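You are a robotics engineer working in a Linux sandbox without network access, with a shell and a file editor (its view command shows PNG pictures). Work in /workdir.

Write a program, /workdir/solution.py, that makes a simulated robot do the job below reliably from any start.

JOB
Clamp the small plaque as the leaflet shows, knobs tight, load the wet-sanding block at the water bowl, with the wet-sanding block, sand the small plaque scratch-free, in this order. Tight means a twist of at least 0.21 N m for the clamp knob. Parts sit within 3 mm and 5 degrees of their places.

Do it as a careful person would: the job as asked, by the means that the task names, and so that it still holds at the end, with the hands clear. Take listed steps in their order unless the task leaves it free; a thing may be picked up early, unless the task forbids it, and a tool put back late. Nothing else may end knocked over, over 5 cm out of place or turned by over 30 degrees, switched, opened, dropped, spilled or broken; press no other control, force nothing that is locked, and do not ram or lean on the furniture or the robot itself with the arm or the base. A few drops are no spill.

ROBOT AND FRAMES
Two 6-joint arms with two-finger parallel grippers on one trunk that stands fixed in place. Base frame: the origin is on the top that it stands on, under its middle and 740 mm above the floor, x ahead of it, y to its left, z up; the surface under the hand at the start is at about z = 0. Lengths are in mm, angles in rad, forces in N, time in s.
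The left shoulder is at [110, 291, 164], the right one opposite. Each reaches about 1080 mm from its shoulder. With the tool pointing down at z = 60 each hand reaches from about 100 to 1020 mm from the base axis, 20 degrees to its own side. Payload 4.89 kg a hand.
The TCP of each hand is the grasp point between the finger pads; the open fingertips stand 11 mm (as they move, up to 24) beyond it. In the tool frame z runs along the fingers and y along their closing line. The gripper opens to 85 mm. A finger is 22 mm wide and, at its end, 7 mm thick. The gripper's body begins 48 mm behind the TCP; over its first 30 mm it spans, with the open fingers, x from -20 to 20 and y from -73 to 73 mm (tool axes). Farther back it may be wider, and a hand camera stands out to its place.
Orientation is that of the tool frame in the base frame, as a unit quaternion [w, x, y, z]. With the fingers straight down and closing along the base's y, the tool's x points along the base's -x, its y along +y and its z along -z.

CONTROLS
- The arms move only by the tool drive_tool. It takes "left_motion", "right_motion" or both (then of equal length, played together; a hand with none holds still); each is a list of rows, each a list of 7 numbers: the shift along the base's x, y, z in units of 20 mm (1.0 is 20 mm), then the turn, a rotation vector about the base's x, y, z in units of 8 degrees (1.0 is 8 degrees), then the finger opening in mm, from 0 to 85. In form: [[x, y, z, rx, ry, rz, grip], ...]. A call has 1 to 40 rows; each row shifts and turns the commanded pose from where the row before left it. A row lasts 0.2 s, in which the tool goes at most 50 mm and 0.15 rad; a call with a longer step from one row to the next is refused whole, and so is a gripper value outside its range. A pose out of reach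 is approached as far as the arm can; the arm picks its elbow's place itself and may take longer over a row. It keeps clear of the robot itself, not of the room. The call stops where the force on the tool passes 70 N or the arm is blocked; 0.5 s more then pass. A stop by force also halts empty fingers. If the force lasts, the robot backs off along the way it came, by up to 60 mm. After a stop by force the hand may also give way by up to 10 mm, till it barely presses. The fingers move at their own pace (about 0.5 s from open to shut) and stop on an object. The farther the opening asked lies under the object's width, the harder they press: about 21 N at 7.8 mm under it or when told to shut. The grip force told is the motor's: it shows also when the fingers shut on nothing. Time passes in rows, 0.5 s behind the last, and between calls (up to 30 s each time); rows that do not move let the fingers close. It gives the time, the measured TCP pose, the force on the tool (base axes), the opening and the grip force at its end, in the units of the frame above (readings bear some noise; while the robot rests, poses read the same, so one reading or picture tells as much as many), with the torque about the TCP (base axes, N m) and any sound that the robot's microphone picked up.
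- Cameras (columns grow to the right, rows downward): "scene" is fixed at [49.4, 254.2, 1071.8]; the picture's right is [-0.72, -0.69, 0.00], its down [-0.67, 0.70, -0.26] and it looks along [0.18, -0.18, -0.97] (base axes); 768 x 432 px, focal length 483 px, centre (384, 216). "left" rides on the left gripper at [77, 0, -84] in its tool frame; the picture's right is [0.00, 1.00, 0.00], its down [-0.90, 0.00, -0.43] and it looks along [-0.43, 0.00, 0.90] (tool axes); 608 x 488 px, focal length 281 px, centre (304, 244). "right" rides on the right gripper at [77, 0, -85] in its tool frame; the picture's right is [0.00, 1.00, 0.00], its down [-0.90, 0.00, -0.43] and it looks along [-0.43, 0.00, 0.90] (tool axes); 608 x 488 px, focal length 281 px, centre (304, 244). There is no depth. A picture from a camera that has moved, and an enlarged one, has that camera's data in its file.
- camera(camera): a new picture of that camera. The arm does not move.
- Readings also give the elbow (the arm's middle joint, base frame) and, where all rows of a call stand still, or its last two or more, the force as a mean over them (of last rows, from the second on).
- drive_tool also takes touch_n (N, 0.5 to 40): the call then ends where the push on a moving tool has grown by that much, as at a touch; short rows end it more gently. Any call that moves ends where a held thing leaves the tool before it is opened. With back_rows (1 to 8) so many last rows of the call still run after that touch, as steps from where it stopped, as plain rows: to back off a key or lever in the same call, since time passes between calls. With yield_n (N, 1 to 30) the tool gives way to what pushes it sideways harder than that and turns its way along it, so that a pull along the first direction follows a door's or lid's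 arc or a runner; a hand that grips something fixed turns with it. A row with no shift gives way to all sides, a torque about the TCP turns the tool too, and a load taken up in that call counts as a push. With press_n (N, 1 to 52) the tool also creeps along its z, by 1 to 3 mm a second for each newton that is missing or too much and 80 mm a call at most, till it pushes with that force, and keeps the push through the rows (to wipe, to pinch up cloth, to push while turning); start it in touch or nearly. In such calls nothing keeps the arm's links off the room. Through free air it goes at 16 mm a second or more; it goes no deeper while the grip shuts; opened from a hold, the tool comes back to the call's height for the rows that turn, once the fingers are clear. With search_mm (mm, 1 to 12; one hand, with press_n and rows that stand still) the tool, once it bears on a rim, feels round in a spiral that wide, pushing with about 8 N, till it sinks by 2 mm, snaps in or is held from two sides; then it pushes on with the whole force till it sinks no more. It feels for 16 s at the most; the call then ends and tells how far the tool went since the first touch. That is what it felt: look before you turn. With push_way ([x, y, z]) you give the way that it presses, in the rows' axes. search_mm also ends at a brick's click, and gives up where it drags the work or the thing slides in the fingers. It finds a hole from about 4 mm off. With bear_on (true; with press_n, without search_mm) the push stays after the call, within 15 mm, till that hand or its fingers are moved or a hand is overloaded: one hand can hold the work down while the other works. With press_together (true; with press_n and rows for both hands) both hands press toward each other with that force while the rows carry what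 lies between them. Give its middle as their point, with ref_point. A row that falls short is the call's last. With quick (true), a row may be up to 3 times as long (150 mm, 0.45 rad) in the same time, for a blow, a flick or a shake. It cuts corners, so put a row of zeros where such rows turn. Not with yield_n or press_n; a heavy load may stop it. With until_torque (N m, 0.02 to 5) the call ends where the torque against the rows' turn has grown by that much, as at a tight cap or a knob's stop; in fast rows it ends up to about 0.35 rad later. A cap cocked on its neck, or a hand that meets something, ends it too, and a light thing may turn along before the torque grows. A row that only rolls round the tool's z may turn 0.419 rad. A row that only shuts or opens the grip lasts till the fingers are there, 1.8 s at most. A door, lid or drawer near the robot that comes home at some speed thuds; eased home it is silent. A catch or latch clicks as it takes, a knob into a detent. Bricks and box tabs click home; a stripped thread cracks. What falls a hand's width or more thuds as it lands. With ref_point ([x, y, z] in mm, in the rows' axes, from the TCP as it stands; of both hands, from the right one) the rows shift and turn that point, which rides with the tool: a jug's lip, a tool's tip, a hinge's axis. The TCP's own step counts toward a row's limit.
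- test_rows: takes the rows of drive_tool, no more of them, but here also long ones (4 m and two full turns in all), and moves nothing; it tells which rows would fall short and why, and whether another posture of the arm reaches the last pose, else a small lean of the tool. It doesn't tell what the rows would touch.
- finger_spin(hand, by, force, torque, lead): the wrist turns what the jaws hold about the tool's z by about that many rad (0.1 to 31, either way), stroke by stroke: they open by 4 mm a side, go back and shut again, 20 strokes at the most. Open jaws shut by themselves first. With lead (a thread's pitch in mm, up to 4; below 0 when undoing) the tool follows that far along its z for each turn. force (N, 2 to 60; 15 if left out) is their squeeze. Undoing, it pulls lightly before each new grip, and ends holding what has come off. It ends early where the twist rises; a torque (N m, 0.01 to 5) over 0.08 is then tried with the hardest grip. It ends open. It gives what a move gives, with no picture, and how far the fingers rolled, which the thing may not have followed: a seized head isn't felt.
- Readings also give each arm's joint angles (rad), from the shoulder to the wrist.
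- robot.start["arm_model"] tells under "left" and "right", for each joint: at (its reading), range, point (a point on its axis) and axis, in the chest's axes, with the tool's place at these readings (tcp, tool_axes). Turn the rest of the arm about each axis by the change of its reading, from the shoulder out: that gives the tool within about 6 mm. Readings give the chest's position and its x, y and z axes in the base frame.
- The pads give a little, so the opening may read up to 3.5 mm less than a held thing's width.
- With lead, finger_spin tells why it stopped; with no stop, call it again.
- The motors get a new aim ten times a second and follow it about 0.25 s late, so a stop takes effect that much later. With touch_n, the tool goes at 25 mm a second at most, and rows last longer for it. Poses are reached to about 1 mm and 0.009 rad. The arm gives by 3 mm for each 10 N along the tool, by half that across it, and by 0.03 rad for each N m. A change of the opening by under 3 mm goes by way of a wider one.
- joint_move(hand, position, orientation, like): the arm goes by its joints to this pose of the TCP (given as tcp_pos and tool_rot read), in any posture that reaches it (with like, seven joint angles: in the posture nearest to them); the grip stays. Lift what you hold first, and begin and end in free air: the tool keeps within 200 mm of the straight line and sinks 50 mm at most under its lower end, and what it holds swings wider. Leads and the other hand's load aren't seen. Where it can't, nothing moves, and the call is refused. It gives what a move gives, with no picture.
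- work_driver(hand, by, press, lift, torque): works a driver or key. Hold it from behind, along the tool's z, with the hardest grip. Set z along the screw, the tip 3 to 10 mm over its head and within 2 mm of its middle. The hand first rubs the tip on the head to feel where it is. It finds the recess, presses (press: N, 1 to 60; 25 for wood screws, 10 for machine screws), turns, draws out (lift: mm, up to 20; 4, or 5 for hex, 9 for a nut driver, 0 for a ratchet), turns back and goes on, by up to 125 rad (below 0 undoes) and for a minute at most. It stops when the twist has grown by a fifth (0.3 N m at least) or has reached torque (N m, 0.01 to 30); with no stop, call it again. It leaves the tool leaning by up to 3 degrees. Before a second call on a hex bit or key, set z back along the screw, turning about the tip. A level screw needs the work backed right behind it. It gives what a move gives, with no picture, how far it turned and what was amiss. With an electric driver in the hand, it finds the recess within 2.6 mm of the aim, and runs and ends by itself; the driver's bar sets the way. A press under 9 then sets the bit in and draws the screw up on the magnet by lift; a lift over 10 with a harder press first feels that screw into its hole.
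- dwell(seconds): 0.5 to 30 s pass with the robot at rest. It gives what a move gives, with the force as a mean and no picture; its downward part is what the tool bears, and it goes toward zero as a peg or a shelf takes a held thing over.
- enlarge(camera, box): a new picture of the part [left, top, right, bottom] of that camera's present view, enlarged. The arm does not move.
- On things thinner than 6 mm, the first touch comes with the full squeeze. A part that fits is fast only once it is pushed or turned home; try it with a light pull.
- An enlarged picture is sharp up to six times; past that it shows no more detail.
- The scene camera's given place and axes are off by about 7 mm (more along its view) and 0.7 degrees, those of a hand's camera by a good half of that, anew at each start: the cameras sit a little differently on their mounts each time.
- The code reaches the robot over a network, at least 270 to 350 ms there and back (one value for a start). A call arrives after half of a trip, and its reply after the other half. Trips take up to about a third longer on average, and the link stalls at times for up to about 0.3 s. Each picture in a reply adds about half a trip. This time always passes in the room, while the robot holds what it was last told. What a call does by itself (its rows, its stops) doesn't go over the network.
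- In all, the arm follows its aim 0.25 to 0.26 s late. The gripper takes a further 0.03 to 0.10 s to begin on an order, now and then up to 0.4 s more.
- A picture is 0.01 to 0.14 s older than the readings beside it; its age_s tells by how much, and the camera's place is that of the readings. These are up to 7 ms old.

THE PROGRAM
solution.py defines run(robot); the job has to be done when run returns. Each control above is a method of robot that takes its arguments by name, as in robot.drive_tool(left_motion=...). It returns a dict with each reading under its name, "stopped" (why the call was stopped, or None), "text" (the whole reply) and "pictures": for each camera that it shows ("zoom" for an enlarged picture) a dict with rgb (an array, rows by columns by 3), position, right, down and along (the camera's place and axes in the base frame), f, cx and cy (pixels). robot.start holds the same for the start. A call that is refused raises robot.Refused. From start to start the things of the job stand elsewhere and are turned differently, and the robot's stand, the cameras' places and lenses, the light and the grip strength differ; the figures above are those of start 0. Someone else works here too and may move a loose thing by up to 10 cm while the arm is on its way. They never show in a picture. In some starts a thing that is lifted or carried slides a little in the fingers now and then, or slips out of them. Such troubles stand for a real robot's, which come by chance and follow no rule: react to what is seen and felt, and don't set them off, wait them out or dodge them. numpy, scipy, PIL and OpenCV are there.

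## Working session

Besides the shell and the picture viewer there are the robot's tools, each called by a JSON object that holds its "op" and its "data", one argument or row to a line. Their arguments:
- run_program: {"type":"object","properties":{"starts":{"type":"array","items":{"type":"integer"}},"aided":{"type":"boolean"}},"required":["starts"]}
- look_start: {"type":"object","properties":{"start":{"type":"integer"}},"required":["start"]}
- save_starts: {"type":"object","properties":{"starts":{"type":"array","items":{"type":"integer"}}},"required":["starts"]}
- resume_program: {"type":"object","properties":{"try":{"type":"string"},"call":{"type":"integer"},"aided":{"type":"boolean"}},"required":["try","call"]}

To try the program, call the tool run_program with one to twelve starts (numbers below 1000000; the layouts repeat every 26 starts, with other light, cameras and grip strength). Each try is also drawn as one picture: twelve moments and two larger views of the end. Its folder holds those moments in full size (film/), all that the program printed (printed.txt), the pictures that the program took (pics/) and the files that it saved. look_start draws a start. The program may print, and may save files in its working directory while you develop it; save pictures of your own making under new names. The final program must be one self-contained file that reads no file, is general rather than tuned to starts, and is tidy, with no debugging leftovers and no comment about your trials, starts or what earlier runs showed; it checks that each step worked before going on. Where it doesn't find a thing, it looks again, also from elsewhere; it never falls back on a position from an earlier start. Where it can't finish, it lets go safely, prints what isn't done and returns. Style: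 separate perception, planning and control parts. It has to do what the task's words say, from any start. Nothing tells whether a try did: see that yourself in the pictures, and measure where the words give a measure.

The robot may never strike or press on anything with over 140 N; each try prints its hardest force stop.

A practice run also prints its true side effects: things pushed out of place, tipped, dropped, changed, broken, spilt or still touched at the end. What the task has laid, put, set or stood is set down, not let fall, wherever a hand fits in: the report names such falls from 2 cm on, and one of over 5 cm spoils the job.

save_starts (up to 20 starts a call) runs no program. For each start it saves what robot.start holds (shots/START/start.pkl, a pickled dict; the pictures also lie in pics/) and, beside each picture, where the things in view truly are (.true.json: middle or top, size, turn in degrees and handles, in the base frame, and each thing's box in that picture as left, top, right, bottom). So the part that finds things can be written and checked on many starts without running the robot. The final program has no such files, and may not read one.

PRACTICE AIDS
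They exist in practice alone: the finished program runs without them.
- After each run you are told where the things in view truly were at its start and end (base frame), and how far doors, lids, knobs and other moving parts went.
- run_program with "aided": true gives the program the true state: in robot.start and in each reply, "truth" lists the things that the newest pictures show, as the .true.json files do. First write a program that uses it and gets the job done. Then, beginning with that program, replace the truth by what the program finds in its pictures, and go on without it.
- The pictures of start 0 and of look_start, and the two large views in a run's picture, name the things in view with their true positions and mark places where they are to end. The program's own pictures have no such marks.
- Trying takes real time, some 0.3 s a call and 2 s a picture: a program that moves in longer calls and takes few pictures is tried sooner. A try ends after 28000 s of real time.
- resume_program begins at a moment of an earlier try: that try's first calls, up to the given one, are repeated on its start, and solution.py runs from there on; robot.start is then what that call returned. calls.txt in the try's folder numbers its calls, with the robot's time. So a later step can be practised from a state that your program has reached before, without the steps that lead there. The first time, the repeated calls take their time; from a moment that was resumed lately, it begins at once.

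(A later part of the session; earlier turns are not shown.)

```bash
cd /workdir && ls && wc -l src/*.py && cat mk.sh && cat src/a_geometry.py src/a2_things.py
```

```text
cal0.npy
cal1.npy
dv.py
e1.py
e2.py
e3.py
e4.py
e5.py
e6.py
e7.py
ed.py
exp_core.py
k.py
layouts.py
lg.sh
meas.py
meas2.py
meas3.py
mk.sh
pics
runs
shape.py
shots
solution.py
src
src_bak1
start0
t1.py
t10.py
t11.py
t12.py
t2.py
t21.py
t22.py
t23.py
t24.py
t25.py
t3.py
t4.py
t5.py
t6.py
t7.py
t8.py
t9.py
t_surv.py
t_survey.py
util.py
v
  121 src/a2_things.py
  112 src/a_geometry.py
  426 src/b_percept.py
  101 src/c_arm.py
  118 src/d_route.py
  322 src/e_plan.py
  291 src/f_control.py
  256 src/g_job.py
  114 src/z_dev.py
 1861 total
cat src/a_geometry.py src/a2_things.py src/b_percept.py src/c_arm.py src/d_route.py src/e_plan.py src/f_control.py src/g_job.py > k.py
if [ "$1" = final ]; then cp k.py solution.py; else cat k.py src/z_dev.py > solution.py; fi
python -c "import solution"
"""Clamp the plaque in the wet-sanding jig, wet the block and sand the plaque clear.

Lengths are in mm, angles in rad. A pose is a 4 x 4 matrix in the base frame.
The parts of this file: geometry, perception, planning, control, the job.
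"""
import contextlib
import functools
import itertools
from dataclasses import dataclass, field, replace

import cv2
import numpy as np
from scipy.spatial.transform import Rotation

# ----------------------------------------------------------------------------
# Geometry
# ----------------------------------------------------------------------------

SIDES = ("right", "left")
UP = np.array([0.0, 0.0, 1.0])
DOWN = np.diag([-1.0, 1.0, -1.0, 1.0])
deg = np.radians
inv = np.linalg.inv


class Setback(Exception):
    """A step did not work; it may be tried again."""


class Slip(Setback):
    """A held thing has left the fingers."""


class Failure(Exception):
    """The job cannot be finished."""


def shift(x=0.0, y=0.0, z=0.0):
    pose = np.eye(4)
    pose[:3, 3] = x, y, z
    return pose


def turn(x=0.0, y=0.0, z=0.0):
    pose = np.eye(4)
    pose[:3, :3] = Rotation.from_rotvec([x, y, z]).as_matrix()
    return pose


def twist(step):
    return shift(*step[:3]) @ turn(*step[3:])


def flat(x, y, z=0.0, yaw=0.0):
    return shift(x, y, z) @ turn(z=yaw)


def raised(pose, by):
    return shift(z=by) @ pose


def yaw_of(pose):
    return np.arctan2(pose[1, 0], pose[0, 0])


def wrap(angle):
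    return (angle + np.pi) % (2 * np.pi) - np.pi


def apply(pose, points):
    return np.asarray(points, float) @ pose[:3, :3].T + pose[:3, 3]


def rotation_between(start, goal):
    return Rotation.from_matrix(goal[:3, :3] @ start[:3, :3].T).as_rotvec()


def distance(a, b):
    return float(np.linalg.norm(a[:3, 3] - b[:3, 3]))


def angle(a, b):
    return float(np.linalg.norm(rotation_between(a, b)))


def unit(vectors):
    return vectors / np.maximum(np.linalg.norm(vectors, axis=-1, keepdims=True), 1e-9)


def line(start, goal, stride):
    """Poses on the straight way from start to goal, at most stride apart."""
    way, spin = goal[:3, 3] - start[:3, 3], rotation_between(start, goal)
    count = int(np.ceil(max(np.linalg.norm(way) / stride, np.linalg.norm(spin) / 0.1, 1)))
    return [shift(*(start[:3, 3] + t * way)) @ turn(*(t * spin)) @ shift(*-start[:3, 3]) @ start
            for t in np.arange(1, count + 1) / count]


def circle(radius, count):
    angles = np.arange(count) * 2 * np.pi / count
    return radius * np.stack([np.cos(angles), np.sin(angles)], 1)


def box(length, width, corner=0.0):
    """A rectangle's outline, anticlockwise, with its corners cut off."""
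    a, b = length / 2, width / 2
    half = [(a, corner - b), (a, b - corner), (a - corner, b), (corner - a, b)] if corner else [(a, -b), (a, b)]
    return np.array(half + [(-x, -y) for x, y in half])


def prism(outline, low, high):
    """The lower, then the upper corners of an upright prism."""
    return np.array([(x, y, z) for z in (low, high) for x, y in outline], float)


# ----------------------------------------------------------------------------
# The things of the job
# ----------------------------------------------------------------------------

@dataclass(eq=False)
class Kind:
    """A kind of thing. Its frame lies in the middle of its underside, x along its length."""
    name: str
    size: tuple            # length, width and height overall
    outline: np.ndarray    # of the body that shows in pictures ...
    low: float             # ... which reaches from this height ...
    high: float            # ... to this one
    layer: str             # the picture's layer in which that body stands out
    levels: tuple          # that layer's value where it is surely not, and where it surely is
    contrast: float        # the weakest edge that counts
    slack: float           # how far a true edge may lie from the outline
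    least_match: float     # the poorest template match that is worth a closer look
    reddest: float = 1.0   # what is redder than this is something else
    round: bool = False
    least_support: float = 0.7    # the share of its visible outline that has to show as an edge
    foot: np.ndarray = None       # the corners of a dark part under the body
    ups: tuple = ((0, 0, 1),)     # the directions in its frame that may point up when it is at rest

    def __post_init__(self):
        self.middle = (self.low + self.high) / 2 * UP
        self.hull = prism(self.outline, 0, self.size[2])
        if self.foot is not None:
            self.hull = np.concatenate([prism(self.outline, self.low, self.size[2]), self.foot])
        lows, highs = np.split(prism(self.outline, self.low, self.high), 2)
        faces = unit(np.cross(lows - np.roll(lows, 1, 0), UP))
        samples = []
        for k, face in enumerate(faces):
            for start, end, other in ((highs[k - 1], highs[k], UP), (lows[k - 1], lows[k], -UP),
                                      (lows[k - 1], highs[k - 1], faces[k - 1])):
                length = np.linalg.norm(end - start)
                count = max(int(length / 3.5), int(length > 0))
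                samples += [(point, unit(end - start), face, other) for point in np.linspace(start, end, count + 2)[1:-1]]
        self.edges = np.array(samples)

    def silhouette(self, eye):
        """Points on the edges that bound the body as seen from eye, with the edges' ways and outward normals."""
        points, ways, one, two = np.moveaxis(self.edges, 1, 0)
        chosen = (((eye - points) * one).sum(1) > 0) != (((eye - points) * two).sum(1) > 0)
        return points[chosen], ways[chosen], (one + two)[chosen]

    def lowest(self, pose):
        return apply(pose, self.hull)[:, 2].min()

    def resting(self, up):
        """The pose on the table, over the origin, in which a direction of the thing's frame points up."""
        axis = unit(np.cross(up, UP)) if abs(up[2]) < 0.999 else np.array([0.0, 1.0, 0.0])
        pose = turn(*(axis * np.arccos(np.clip(up[2], -1, 1)))) @ shift(*-self.middle)
        return raised(pose, -self.lowest(pose))


JAW_OUTLINE = np.array([(45, -26), (45, 26), (-45, 26), (-33.3, 14.2), (-33.3, -14.2), (-45, -26)])
JAW = Kind("jig jaw", (91, 52, 12), JAW_OUTLINE, 0.5, 12.4, "blue", (0.08, 0.18), 0.04, 1.2, 0.5)
KNOB = Kind("clamp knob", (32, 32, 20), circle(15.9, 36), 6.2, 19.8, "dark", (0.08, 0.24), 0.04, 1.5, 0.55, 0.07,
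            round=True, least_support=0.85, foot=prism(circle(9, 12), 0, 6),
            ups=((0, 0, 1), (0, 0, -1), (1, 0, 0), (0.65, 0, 0.76)))
PLAQUE = Kind("plaque", (124, 52, 18), box(124, 52, 13), 0, 18, "yellow", (0.05, 0.095), 0.02, 1.8, 0.45, 0.125)
BLOCK = Kind("sanding block", (62, 40, 42), box(59, 37.2, 2), 13, 41, "orange", (0.17, 0.27), 0.05, 2.0, 0.6,
             foot=prism(box(62, 40), 0, 13), ups=((0, 0, 1), (0, 0, -1), (1, 0, 0), (0, 1, 0)))
BOWL = Kind("water bowl", (141, 141, 45), circle(70.5, 60), 45, 45, "light", (-0.02, 0.02), 0.04, 2.5, 0.35, 0.1, True)
JIG = Kind("jig", (310, 120, 16), box(96, 56), 16.4, 16.4, "dark", (0.2, 0.45), 0.12, 0.8, 0.8, 0.1)
STUD = replace(KNOB, name="stud", size=(8, 8, 46))

JAW_HOLE = 27.5      # of the stud's hole, along a jaw
STUD_AT = 124.0      # of the studs, along the jig
THREAD_PITCH = 1.25
THREAD_LENGTH = 7.6  # by which a knob goes down from where its thread takes
THREAD_ANGLE = 2 * np.pi * THREAD_LENGTH / THREAD_PITCH
BOWL_FLOOR, BOWL_WALL = 5.0, 12.0


@dataclass(eq=False)
class Thing:
    kind: Kind
    pose: np.ndarray
    loose: bool = True
    home: np.ndarray = None    # where it lay when it was first gripped

    @property
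    def middle(self):
        return apply(self.pose, self.kind.middle)

    @property
    def upright(self):
        return self.pose[2, 2] > 0.87

    def distance(self, points):
        size = np.array(self.kind.size, float)
        beyond = np.abs(apply(inv(self.pose @ shift(z=size[2] / 2)), points))
        if self.kind.round:
            beyond[..., 0], beyond[..., 1] = np.hypot(beyond[..., 0], beyond[..., 1]), 0
        beyond -= size / 2
        if self.kind is BOWL:
            beyond[..., 0] = np.maximum(beyond[..., 0], -beyond[..., 0] - BOWL_WALL)
        return np.linalg.norm(np.maximum(beyond, 0), axis=-1) + np.minimum(beyond.max(-1), 0)

    def corners(self):
        return apply(self.pose, self.kind.hull)


@dataclass
class Leaflet:
    """The leaflet's stand: a wedge whose frame lies in the middle of its front foot, x to the back."""
    pose: np.ndarray
    doubt: float    # how much farther it may reach to each side
    WIDTH, DEPTH, HEIGHT, LEAN = 420.0, 193.0, 265.0, deg(30)

    def distance(self, points):
        x, y, z = np.moveaxis(apply(inv(self.pose), points), -1, 0)
        return np.max([z * np.sin(self.LEAN) - x * np.cos(self.LEAN), x - self.DEPTH, z - self.HEIGHT,
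                       np.abs(y) - self.WIDTH / 2 - self.doubt], axis=0)

    def corners(self):
        section = [(4, 0), (self.HEIGHT * np.tan(self.LEAN), self.HEIGHT), (self.DEPTH, 0)]
        return apply(self.pose, [(x, y, z) for x, z in section for y in (-self.WIDTH / 2, self.WIDTH / 2)])
```

```bash
cd /workdir && cat src/b_percept.py
```

```text
# ----------------------------------------------------------------------------
# Perception
# ----------------------------------------------------------------------------

LAYERS = {
    "colour": lambda r, g, b: np.stack([r, g, b], -1),
    "light": lambda r, g, b: np.log((r + g + b) / 3 + 0.1),
    "dark": lambda r, g, b: -np.log(np.max([r, g, b], axis=0) + 0.25),
    "blue": lambda r, g, b: (b - r) / (b + r + 0.2),
    "yellow": lambda r, g, b: np.maximum((r + g - 2 * b) / (r + g + 2 * b + 0.2), -0.02),
    "orange": lambda r, g, b: np.maximum((r - b) / (r + b + 0.2), 0.0),
    "red": lambda r, g, b: (r - g) / (r + g + 0.1)}


class View:
    """A picture with its camera's pose, balanced so that the table is about 1 in each colour."""

    def __init__(self, picture, camera):
        self.camera = camera
        self.focal = float(picture["f"])
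        self.centre = np.array([picture["cx"], picture["cy"]], float) - 0.5
        rgb = np.asarray(picture["rgb"], np.float32)[..., :3]
        self.rgb = cv2.GaussianBlur(rgb, (0, 0), 0.7) / table_colour(rgb)
        self.hidden, self.ruled_out = np.zeros((2, *rgb.shape[:2]), np.uint8)

    def features(self):
        grey = np.clip(150 * (self.rgb.mean(2) + 0.1), 0, 255).astype(np.uint8)
        spots, marks = cv2.SIFT_create(contrastThreshold=0.015).detectAndCompute(grey, 1 - self.hidden)
        return np.array([spot.pt for spot in spots]).reshape(-1, 2), marks

    def pixels(self, local):
        """The pixels of points that are given in the camera's frame."""
        return self.centre + self.focal * local[..., :2] / np.maximum(local[..., 2:], 1.0)

    def project(self, points):
        return self.pixels(apply(inv(self.camera), points))

    def rays(self, pixels):
        local = np.concatenate([(pixels - self.centre) / self.focal, np.ones((len(pixels), 1))], 1)
        return unit(local @ self.camera[:3, :3].T)

    def sample(self, layer, pixels, skip=0):
        """A layer's values at a grid of pixels; NaN outside the picture, where it is hidden and in the mask skip."""
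        u, v = (np.clip(pixels[..., k], -9, 9999).astype(np.float32) for k in (0, 1))
        values = LAYERS[layer](*np.moveaxis(cv2.remap(self.rgb, u, v, cv2.INTER_LINEAR), -1, 0))
        values[cv2.remap(self.hidden | skip, u, v, cv2.INTER_NEAREST, borderValue=1) > 0] = np.nan
        return values

    def plan(self, layer, xs, ys, z, frame=np.eye(4), skip=0):
        """A layer as it would look from straight above, on a level at height z; rows run along y."""
        x, y = np.meshgrid(xs, ys)
        return self.sample(layer, self.project(apply(frame, np.stack([x, y, np.full_like(x, z)], -1))), skip)

    def paint(self, mask, points):
        """Fill the picture of a convex body in a mask."""
        local = apply(inv(self.camera), points)
        pairs = [(a, b) for a in local[local[:, 2] >= 10] for b in local[local[:, 2] < 10]]
        cuts = [a + (b - a) * (10 - a[2]) / (b[2] - a[2]) for a, b in pairs]
        local = np.array([*local[local[:, 2] >= 10], *cuts])
        if len(local) > 2:
            corners = np.clip(self.pixels(local), -2e4, 2e4).round().astype(np.int32)
            cv2.fillConvexPoly(mask, cv2.convexHull(corners), 1)

    def hide(self, points):
        """Mark a body that stands in front of the things."""
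        self.paint(self.hidden, points)

    def rule_out(self, points):
        """Mark a body in whose picture no thing is to be looked for."""
        self.paint(self.ruled_out, points)

    def hide_spheres(self, spheres):
        for *centre, radius in spheres:
            sight = unit(centre - self.camera[:3, 3])
            side = unit(np.cross(sight, [0.3, 0.5, 0.8]))
            self.hide(centre + circle(1.08 * radius, 12) @ np.array([side, np.cross(sight, side)]))


def camera_pose(picture):
    pose = np.eye(4)
    axes = np.array([picture[key] for key in ("right", "down", "along")], float).T
    pose[:3, :3] = Rotation.from_matrix(axes).as_matrix()
    pose[:3, 3] = picture["position"]
    return pose


def table_colour(rgb):
    """The colour of the plain, light surfaces that fill most of a picture."""
    pixels = rgb[::4, ::4].reshape(-1, 3) + 1
    grey = pixels.mean(1)
    plain = np.ptp(pixels, axis=1) < 0.42 * grey
    light = grey > 0.45 * np.percentile(grey, 90)
    chosen = pixels[plain & light] if (plain & light).sum() > 200 else pixels
    shade = np.median(chosen / chosen.mean(1, keepdims=True), axis=0)
    return (shade * np.median(chosen.mean(1))).astype(np.float32)


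@dataclass
class Fit:
    """A pose found in pictures: the share of the outline that is in sight, and of that, the share that fits."""
    kind: Kind
    pose: np.ndarray
    seen: float
    support: float

    @property
    def good(self):
        return self.seen >= 0.3 and self.support >= 0.7

    @property
    def sure(self):
        return self.seen >= 0.4 and self.support >= self.kind.least_support

    @property
    def merit(self):
        return self.support * np.sqrt(self.seen)


def find_edges(view, kind, local, reach):
    """Search across a kind's silhouette, posed at local in the camera's frame, for the edge in the picture."""
    eye = inv(local)[:3, 3]
    points, ways, normals = kind.silhouette(eye)
    pixels = view.pixels(apply(local, points))
    along = unit(view.pixels(apply(local, points + 0.1 * ways)) - pixels)
    across = np.stack([along[:, 1], -along[:, 0]], 1)
    outward = view.pixels(apply(local, points + 0.1 * normals)) - pixels
    across *= np.sign((across * outward).sum(1, keepdims=True))
    scale = view.focal / max(local[2, 3], 40.0)
    span = np.ceil(max(reach * scale, 2.0)) + 1
    steps = np.arange(-span, span + 0.1, 0.5)
    profile = view.sample(kind.layer, pixels[:, None] + across[:, None] * steps[:, None])
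    visible = np.isfinite(profile[:, np.abs(steps) <= 2]).all(1)
    if kind.foot is not None and unit(eye)[2] < 0.5:
        foot = cv2.convexHull(view.pixels(apply(local, kind.foot)).astype(np.float32))
        visible &= [cv2.pointPolygonTest(foot, tuple(pixel), False) < 0 for pixel in pixels]
    drop, steps = np.nan_to_num(profile[:, :-4] - profile[:, 4:]), steps[2:-2]
    best = (drop * (1 - 0.3 * np.abs(steps) / span)).argmax(1)
    strength = drop[np.arange(len(best)), best]
    weight = np.clip(drop - 0.6 * strength[:, None], 0, None) * (np.abs(steps - steps[best, None]) <= 2)
    offset = (weight * steps).sum(1) / np.maximum(weight.sum(1), 1e-9)
    found = visible & (strength > kind.contrast)
    pixels = sharpen(view, pixels + across * offset[:, None], across)
    return Edges(points[found], pixels[found], across[found], visible.sum(), len(points), max(1.0, kind.slack * scale))


def sharpen(view, pixels, across):
    """Move edge points to where the colours of both sides are mixed half and half."""
    steps = np.arange(-3, 3.1, 0.5)
    colours = view.sample("colour", pixels[:, None] + across[:, None] * steps[:, None])
    step = colours[:, :1] - colours[:, -1:]
    share = ((colours - colours[:, -1:]) * step).sum(-1) / ((step ** 2).sum(-1) + 1e-4)
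    offset = np.nan_to_num(0.5 * (np.clip(share, 0, 1) - 0.5).sum(1))
    return pixels + across * np.clip(offset, -1.5, 1.5)[:, None]


@dataclass
class Edges:
    points: np.ndarray
    pixels: np.ndarray
    across: np.ndarray
    visible: int
    total: int
    tolerance: float

    def misses(self, view, local):
        return ((view.pixels(apply(local, self.points)) - self.pixels) * self.across).sum(1)


def align(views, kind, seen_as, sigma, reaches):
    """Adjust parameters, each with a prior of zero and sigma, till the outline lies on the pictures' edges.

    seen_as(parameters) gives the thing's pose in each view's camera frame.
    """
    sigma = np.asarray(sigma, float)
    scaled = np.zeros(np.count_nonzero(sigma))
    spread = np.diag(sigma)[:, sigma > 0]

    def misses(values):
        return np.concatenate([e.misses(view, local) for e, view, local in zip(edges, views, seen_as(spread @ values))])

    for reach in reaches:
        edges = [find_edges(view, kind, local, reach) for view, local in zip(views, seen_as(spread @ scaled))]
        tolerance = np.concatenate([np.full(len(e.points), e.tolerance) for e in edges])
        for softness in (reach, reach / 2, 0.5, 0.5):
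            miss = misses(scaled)
            slopes = np.stack([(misses(scaled + 1e-4 * step) - miss) / 1e-4 for step in np.eye(len(scaled))], 1)
            weighted = slopes.T / (1 + (miss / (softness * tolerance)) ** 2)
            scaled = scaled - np.linalg.solve(weighted @ slopes + np.eye(len(scaled)), weighted @ miss + scaled)
    visible = sum(e.visible for e in edges)
    support = (np.abs(misses(scaled)) < tolerance).sum() / max(visible, 1)
    return spread @ scaled, visible / sum(e.total for e in edges), support


ON_A_LEVEL = (20, 20, 0, 0, 0, 0.3)
ANYHOW = (20, 20, 20, 0.3, 0.3, 0.3)
UNROLLED = (20, 20, 20, 0.005, 0.3, 0.3)
IN_THE_FINGERS = (6, 0.5, 4, 0.005, 0.12, 0.01)
NEAR, FAR, VERY_FAR = (2, 2, 2), (8, 5, 3, 2), (14, 8, 4, 2)    # how far each round of a fit looks for edges


def fit_pose(views, kind, pose, sigma=ON_A_LEVEL, frame=None, ranges=(NEAR, FAR)):
    """Refine a pose. It may change by about sigma along and about the axes of frame (else level ones in its middle)."""
    if frame is None:
        frame = flat(*apply(pose, kind.middle), yaw_of(pose))
    rest = inv(frame) @ pose
    cameras = [inv(view.camera) @ frame for view in views]

    def seen_as(step):
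        moved = twist(step) @ rest
        return [camera @ moved for camera in cameras]

    results = [align(views, kind, seen_as, sigma, reaches) for reaches in ranges]
    step, seen, support = max(results, key=lambda result: result[2])
    return Fit(kind, frame @ twist(step) @ rest, seen, support)


def calibrate(views, jig):
    """Find how a camera's mount is off, and the jig's pose, from views of the jig's pad."""
    def seen_as(step):
        return [inv(view.camera @ twist(step[:6])) @ jig @ flat(step[6], step[7], 0, step[8]) for view in views]

    step, seen, support = align(views, JIG, seen_as, [4, 4, 4, 0.01, 0.01, 0.01, 10, 10, 0.1], (12, 8, 4, 2, 2))
    return twist(step[:6]), Fit(JIG, jig @ flat(step[6], step[7], 0, step[8]), seen, support)


CELL = 2.5


def grid(area):
    """The xs and ys of a plan's cells over an area (x from, x to, y from, y to) and some way round it."""
    return np.arange(area[0] - 80, area[1] + 80, CELL), np.arange(area[2] - 80, area[3] + 80, CELL)


def likeness(view, kind, xs, ys):
    """For each cell of a plan, how much it looks like the kind, from 0 to 1; NaN where it is unseen."""
    z = kind.middle[2]
    plan = view.plan(kind.layer, xs, ys, z, skip=view.ruled_out)
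    unseen = np.isnan(plan)
    if kind.layer == "dark":
        size = int(kind.size[1] * 1.8 / CELL) if kind is KNOB else 36
        plan = plan - cv2.morphologyEx(np.where(unseen, 0, plan), cv2.MORPH_OPEN, np.ones((size, size), np.uint8))
    elif kind.layer == "light":
        plan = np.where(unseen, 0, plan)
        plan = plan - cv2.GaussianBlur(plan, (0, 0), 2)
    like = np.clip((plan - kind.levels[0]) / (kind.levels[1] - kind.levels[0]), 0, 1)
    like *= cv2.GaussianBlur(np.nan_to_num(view.plan("red", xs, ys, z)), (0, 0), 3) < kind.reddest
    return np.where(unseen, np.nan, like).astype(np.float32)


def template(kind, yaw):
    """Masks of what lies just inside and just outside a kind's outline in a plan."""
    half = int((np.linalg.norm(kind.outline, axis=1).max() + 16) / CELL)
    corners = kind.outline @ turn(z=yaw)[:2, :2].T / CELL + half
    body = cv2.fillPoly(np.zeros((2 * half + 1,) * 2, np.uint8), [(corners * 16).round().astype(np.int32)], 1, shift=4)
    inside, outside = (CELL * cv2.distanceTransform(mask, cv2.DIST_L2, 5) for mask in (body, 1 - body))
    if kind is BOWL:
        masks = (inside > 0) & (inside <= 6), (outside > 0) & (outside <= 6)
    else:
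        masks = inside > 3, (outside > 4) & (outside < 14)
    return [(mask / mask.sum()).astype(np.float32) for mask in masks]


def detect(view, kind, area, most=4):
    """The sure fits of things of a kind that stand upright on the table within an area, the best first."""
    xs, ys = grid(area)
    like = likeness(view, kind, xs, ys)
    inner, outer = np.nan_to_num(like, nan=0.3), np.nan_to_num(like, nan=0.5)
    yaws = [0.0] if kind.round else deg(np.arange(0, 180, 12))
    scores = np.array([cv2.filter2D(inner, -1, core) - cv2.filter2D(outer, -1, ring)
                       for core, ring in (template(kind, yaw) for yaw in yaws)])
    score, fits = scores.max(0), []
    for _ in range(most):
        row, column = np.unravel_index(score.argmax(), score.shape)
        if score[row, column] < kind.least_match:
            break
        yaw = yaws[scores[:, row, column].argmax()]
        starts = [flat(xs[column], ys[row], 0, yaw + half) for half in ((0, np.pi) if kind is JAW else (0,))]
        fits.append(max((fit_pose([view], kind, start) for start in starts), key=lambda fit: fit.support))
        cv2.circle(score, (int(column), int(row)), int(0.8 * kind.size[1] / CELL), 0, -1)
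    return sorted((fit for fit in fits if fit.sure), key=lambda fit: -fit.merit)


def sightings(view, kind, area):
    """Places on the lines of sight to whatever has about a kind's colour and size, however it lies."""
    if kind in (JIG, BOWL):
        return [apply(fit.pose, kind.middle) for fit in detect(view, kind, area)]
    xs, ys = grid(area)
    like = (likeness(view, kind, xs, ys) > 0.5).astype(np.uint8)
    _, _, sizes, centres = cv2.connectedComponentsWithStats(cv2.morphologyEx(like, cv2.MORPH_OPEN, np.ones((3, 3))))
    shares = sizes[:, cv2.CC_STAT_AREA] * CELL ** 2 / (kind.size[0] * kind.size[1])
    return [np.array([xs[0] + CELL * u, ys[0] + CELL * v, kind.middle[2]])
            for (u, v), share in zip(centres[1:], shares[1:]) if 0.2 < share < 3]


def triangulate(views, kind, near):
    """The point at which the views' lines of sight to a thing near a place meet."""
    weights, pulls = [0.01 * np.eye(3)], [0.01 * near]
    for view in views:
        places = sightings(view, kind, (near[0] - 40, near[0] + 40, near[1] - 40, near[1] + 40))
        for place in sorted(places, key=lambda place: np.linalg.norm(place - near))[:1]:
            if np.linalg.norm(place - near) < 60:
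                sight = unit(place - view.camera[:3, 3])
                weights.append(np.eye(3) - np.outer(sight, sight))
                pulls.append(weights[-1] @ place)
    return np.linalg.solve(np.sum(weights, 0), np.sum(pulls, 0))


def foot_darkness(views, fit):
    """How dark the views are where a fit puts the thing's dark foot."""
    if fit.kind.foot is None:
        return 0.0
    middle = fit.kind.foot.mean(0)
    points = apply(fit.pose, middle + 0.7 * (fit.kind.foot - middle))[None]
    return float(np.mean([np.nan_to_num(view.sample("dark", view.project(points))) for view in views]))


def locate(views, kind, near, levels):
    """The best fit of a thing near a place: in any attitude, on one of some levels or leaning on something."""
    def worth(fit):
        return fit.support + 0.3 * foot_darkness(views, fit)

    x, y, z = triangulate(views, kind, near)
    fits = []
    for up in kind.ups:
        resting = kind.resting(up)
        level = min(levels, key=lambda level: abs(level + apply(resting, kind.middle)[2] - z))
        for yaw in (0,) if kind.round and abs(up[2]) == 1 else deg(np.arange(0, 360, 30)):
            fits.append(fit_pose(views, kind, flat(x, y, level, yaw) @ resting, ranges=[VERY_FAR]))
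    fits.sort(key=worth, reverse=True)
    leaning = max((fit_pose(views, kind, fit.pose, ANYHOW, ranges=[FAR, VERY_FAR]) for fit in fits[:4]), key=worth)
    return leaning if worth(leaning) > worth(fits[0]) + 0.08 and kind not in (JIG, BOWL) else fits[0]


def fit_held(view, kind, tool, hold):
    """The best fit of a thing that may have slid or swung between the fingers."""
    fits = []
    for aside, out, swing in itertools.product((0, -9, 9), (0, 8), deg([0, -7, 7, -15, 15])):
        fits.append(fit_pose([view], kind, tool @ shift(aside, 0, out) @ turn(y=swing) @ hold, IN_THE_FINGERS, tool))
        if fits[-1].good and fits[-1].support >= 0.85:
            break
    return max(fits, key=lambda fit: fit.merit)


def nearest_twin(kind, pose, like):
    """Of the poses in which a thing would look the same, the one that is turned most like another."""
    if kind.round:
        return pose @ turn(z=yaw_of(inv(pose) @ like))
    twins = [pose] if kind is JAW else [pose, pose @ turn(z=np.pi)]
    return min(twins, key=lambda twin: angle(twin, like))


def best_attested(fits):
    """The best fit of each thing among fits from several views, the best attested thing first."""
    groups = []
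    for fit in sorted(fits, key=lambda fit: -fit.merit):
        same = [group for group in groups if distance(group[0].pose, fit.pose) < 0.8 * fit.kind.size[1]]
        if same:
            same[0].append(fit)
        else:
            groups.append([fit])
    return [group[0] for group in sorted(groups, key=lambda group: -sum(fit.merit ** 4 for fit in group))]


def find_wall(view):
    """The y at which the light table ends at the dark side wall, or None."""
    ys = view.camera[1, 3] + np.arange(-30, 400, 2.0)
    plan = view.plan("light", np.arange(0, 720, 6.0), ys, 0.0)
    steps = [row[np.isfinite(row)] for row in plan[:-12] - plan[12:]]
    score = np.convolve([np.percentile(row, 30) if len(row) > 25 else 0.0 for row in steps], np.ones(9) / 9, "same")
    return float(ys[score.argmax() + 6]) if score.max() > 0.2 else None


def raised_points(one, two):
    """Points in space that two views both show, found by matching their features."""
    (spots_one, marks_one), (spots_two, marks_two) = one.features, two.features
    if min(len(spots_one), len(spots_two)) < 10:
        return np.zeros((0, 3))
    matches = [a for a, b in cv2.BFMatcher().knnMatch(marks_one, marks_two, k=2) if a.distance < 0.8 * b.distance]
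    first = one.rays(spots_one[[match.queryIdx for match in matches]])
    second = two.rays(spots_two[[match.trainIdx for match in matches]])
    base = two.camera[:3, 3] - one.camera[:3, 3]
    cosine = np.minimum((first * second).sum(1), 0.9999)
    depth_one = (first @ base - cosine * (second @ base)) / (1 - cosine ** 2)
    depth_two = (cosine * (first @ base) - second @ base) / (1 - cosine ** 2)
    a, b = one.camera[:3, 3] + first * depth_one[:, None], two.camera[:3, 3] + second * depth_two[:, None]
    sound = (np.linalg.norm(a - b, axis=1) < 8) & (np.minimum(depth_one, depth_two) > 0) & (cosine < 0.99)
    return ((a + b) / 2)[sound & (a[:, 2] > 20)]


def find_leaflet(views):
    """The standing leaflet, from the points of its print, or None."""
    points = np.concatenate([raised_points(*pair) for pair in itertools.combinations(views, 2)])
    points = points[(points[:, 2] < Leaflet.HEIGHT) & (points[:, 0] > 300)]
    inliers, pose = points[:0], None
    for yaw in deg(np.arange(-30, 31)):
        local = apply(turn(z=-yaw), points)
        feet = local[:, 0] - local[:, 2] * np.tan(Leaflet.LEAN)
        alike = (np.abs(feet - feet[:, None]) < 6) & (np.abs(local[:, 1] - local[:, 1, None]) < 330)
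        if alike.size and alike.sum(1).max() > len(inliers):
            chosen = alike[alike.sum(1).argmax()]
            inliers, pose = local[chosen], turn(z=yaw) @ shift(np.median(feet[chosen]))
    if len(inliers) < 15:
        return None
    low, high = np.sort(inliers[:, 1])[[1, -2]]
    return Leaflet(pose @ shift(y=(low + high) / 2), max(0.0, Leaflet.WIDTH - (high - low)) / 2)


def bare_table(views, pose, half):
    """Whether a square round a pose looked like bare table in the views."""
    steps = np.arange(-half, half + 1, 8.0)
    bare = np.zeros((len(steps),) * 2, bool)
    for view in views:
        blue, red, light = (view.plan(layer, steps, steps, 0.0, pose) for layer in ("blue", "red", "light"))
        bare |= (np.abs(blue) < 0.07) & (np.abs(red) < 0.06) & (light > -0.6)
    return bare.mean() > 0.97


def haze_share(views, pose):
    """The share of the plaque's top that no view shows as clear amber; scratched resin looks pale."""
    xs, ys = np.arange(-58, 59, 2.0), np.arange(-22, 23, 2.0)
    top = np.abs(xs) + np.abs(ys[:, None]) < 70
    amber = np.max([np.nan_to_num(view.plan("yellow", xs, ys, PLAQUE.high, pose)) for view in views], axis=0)
    return float((amber[top] < 0.2).mean())
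```

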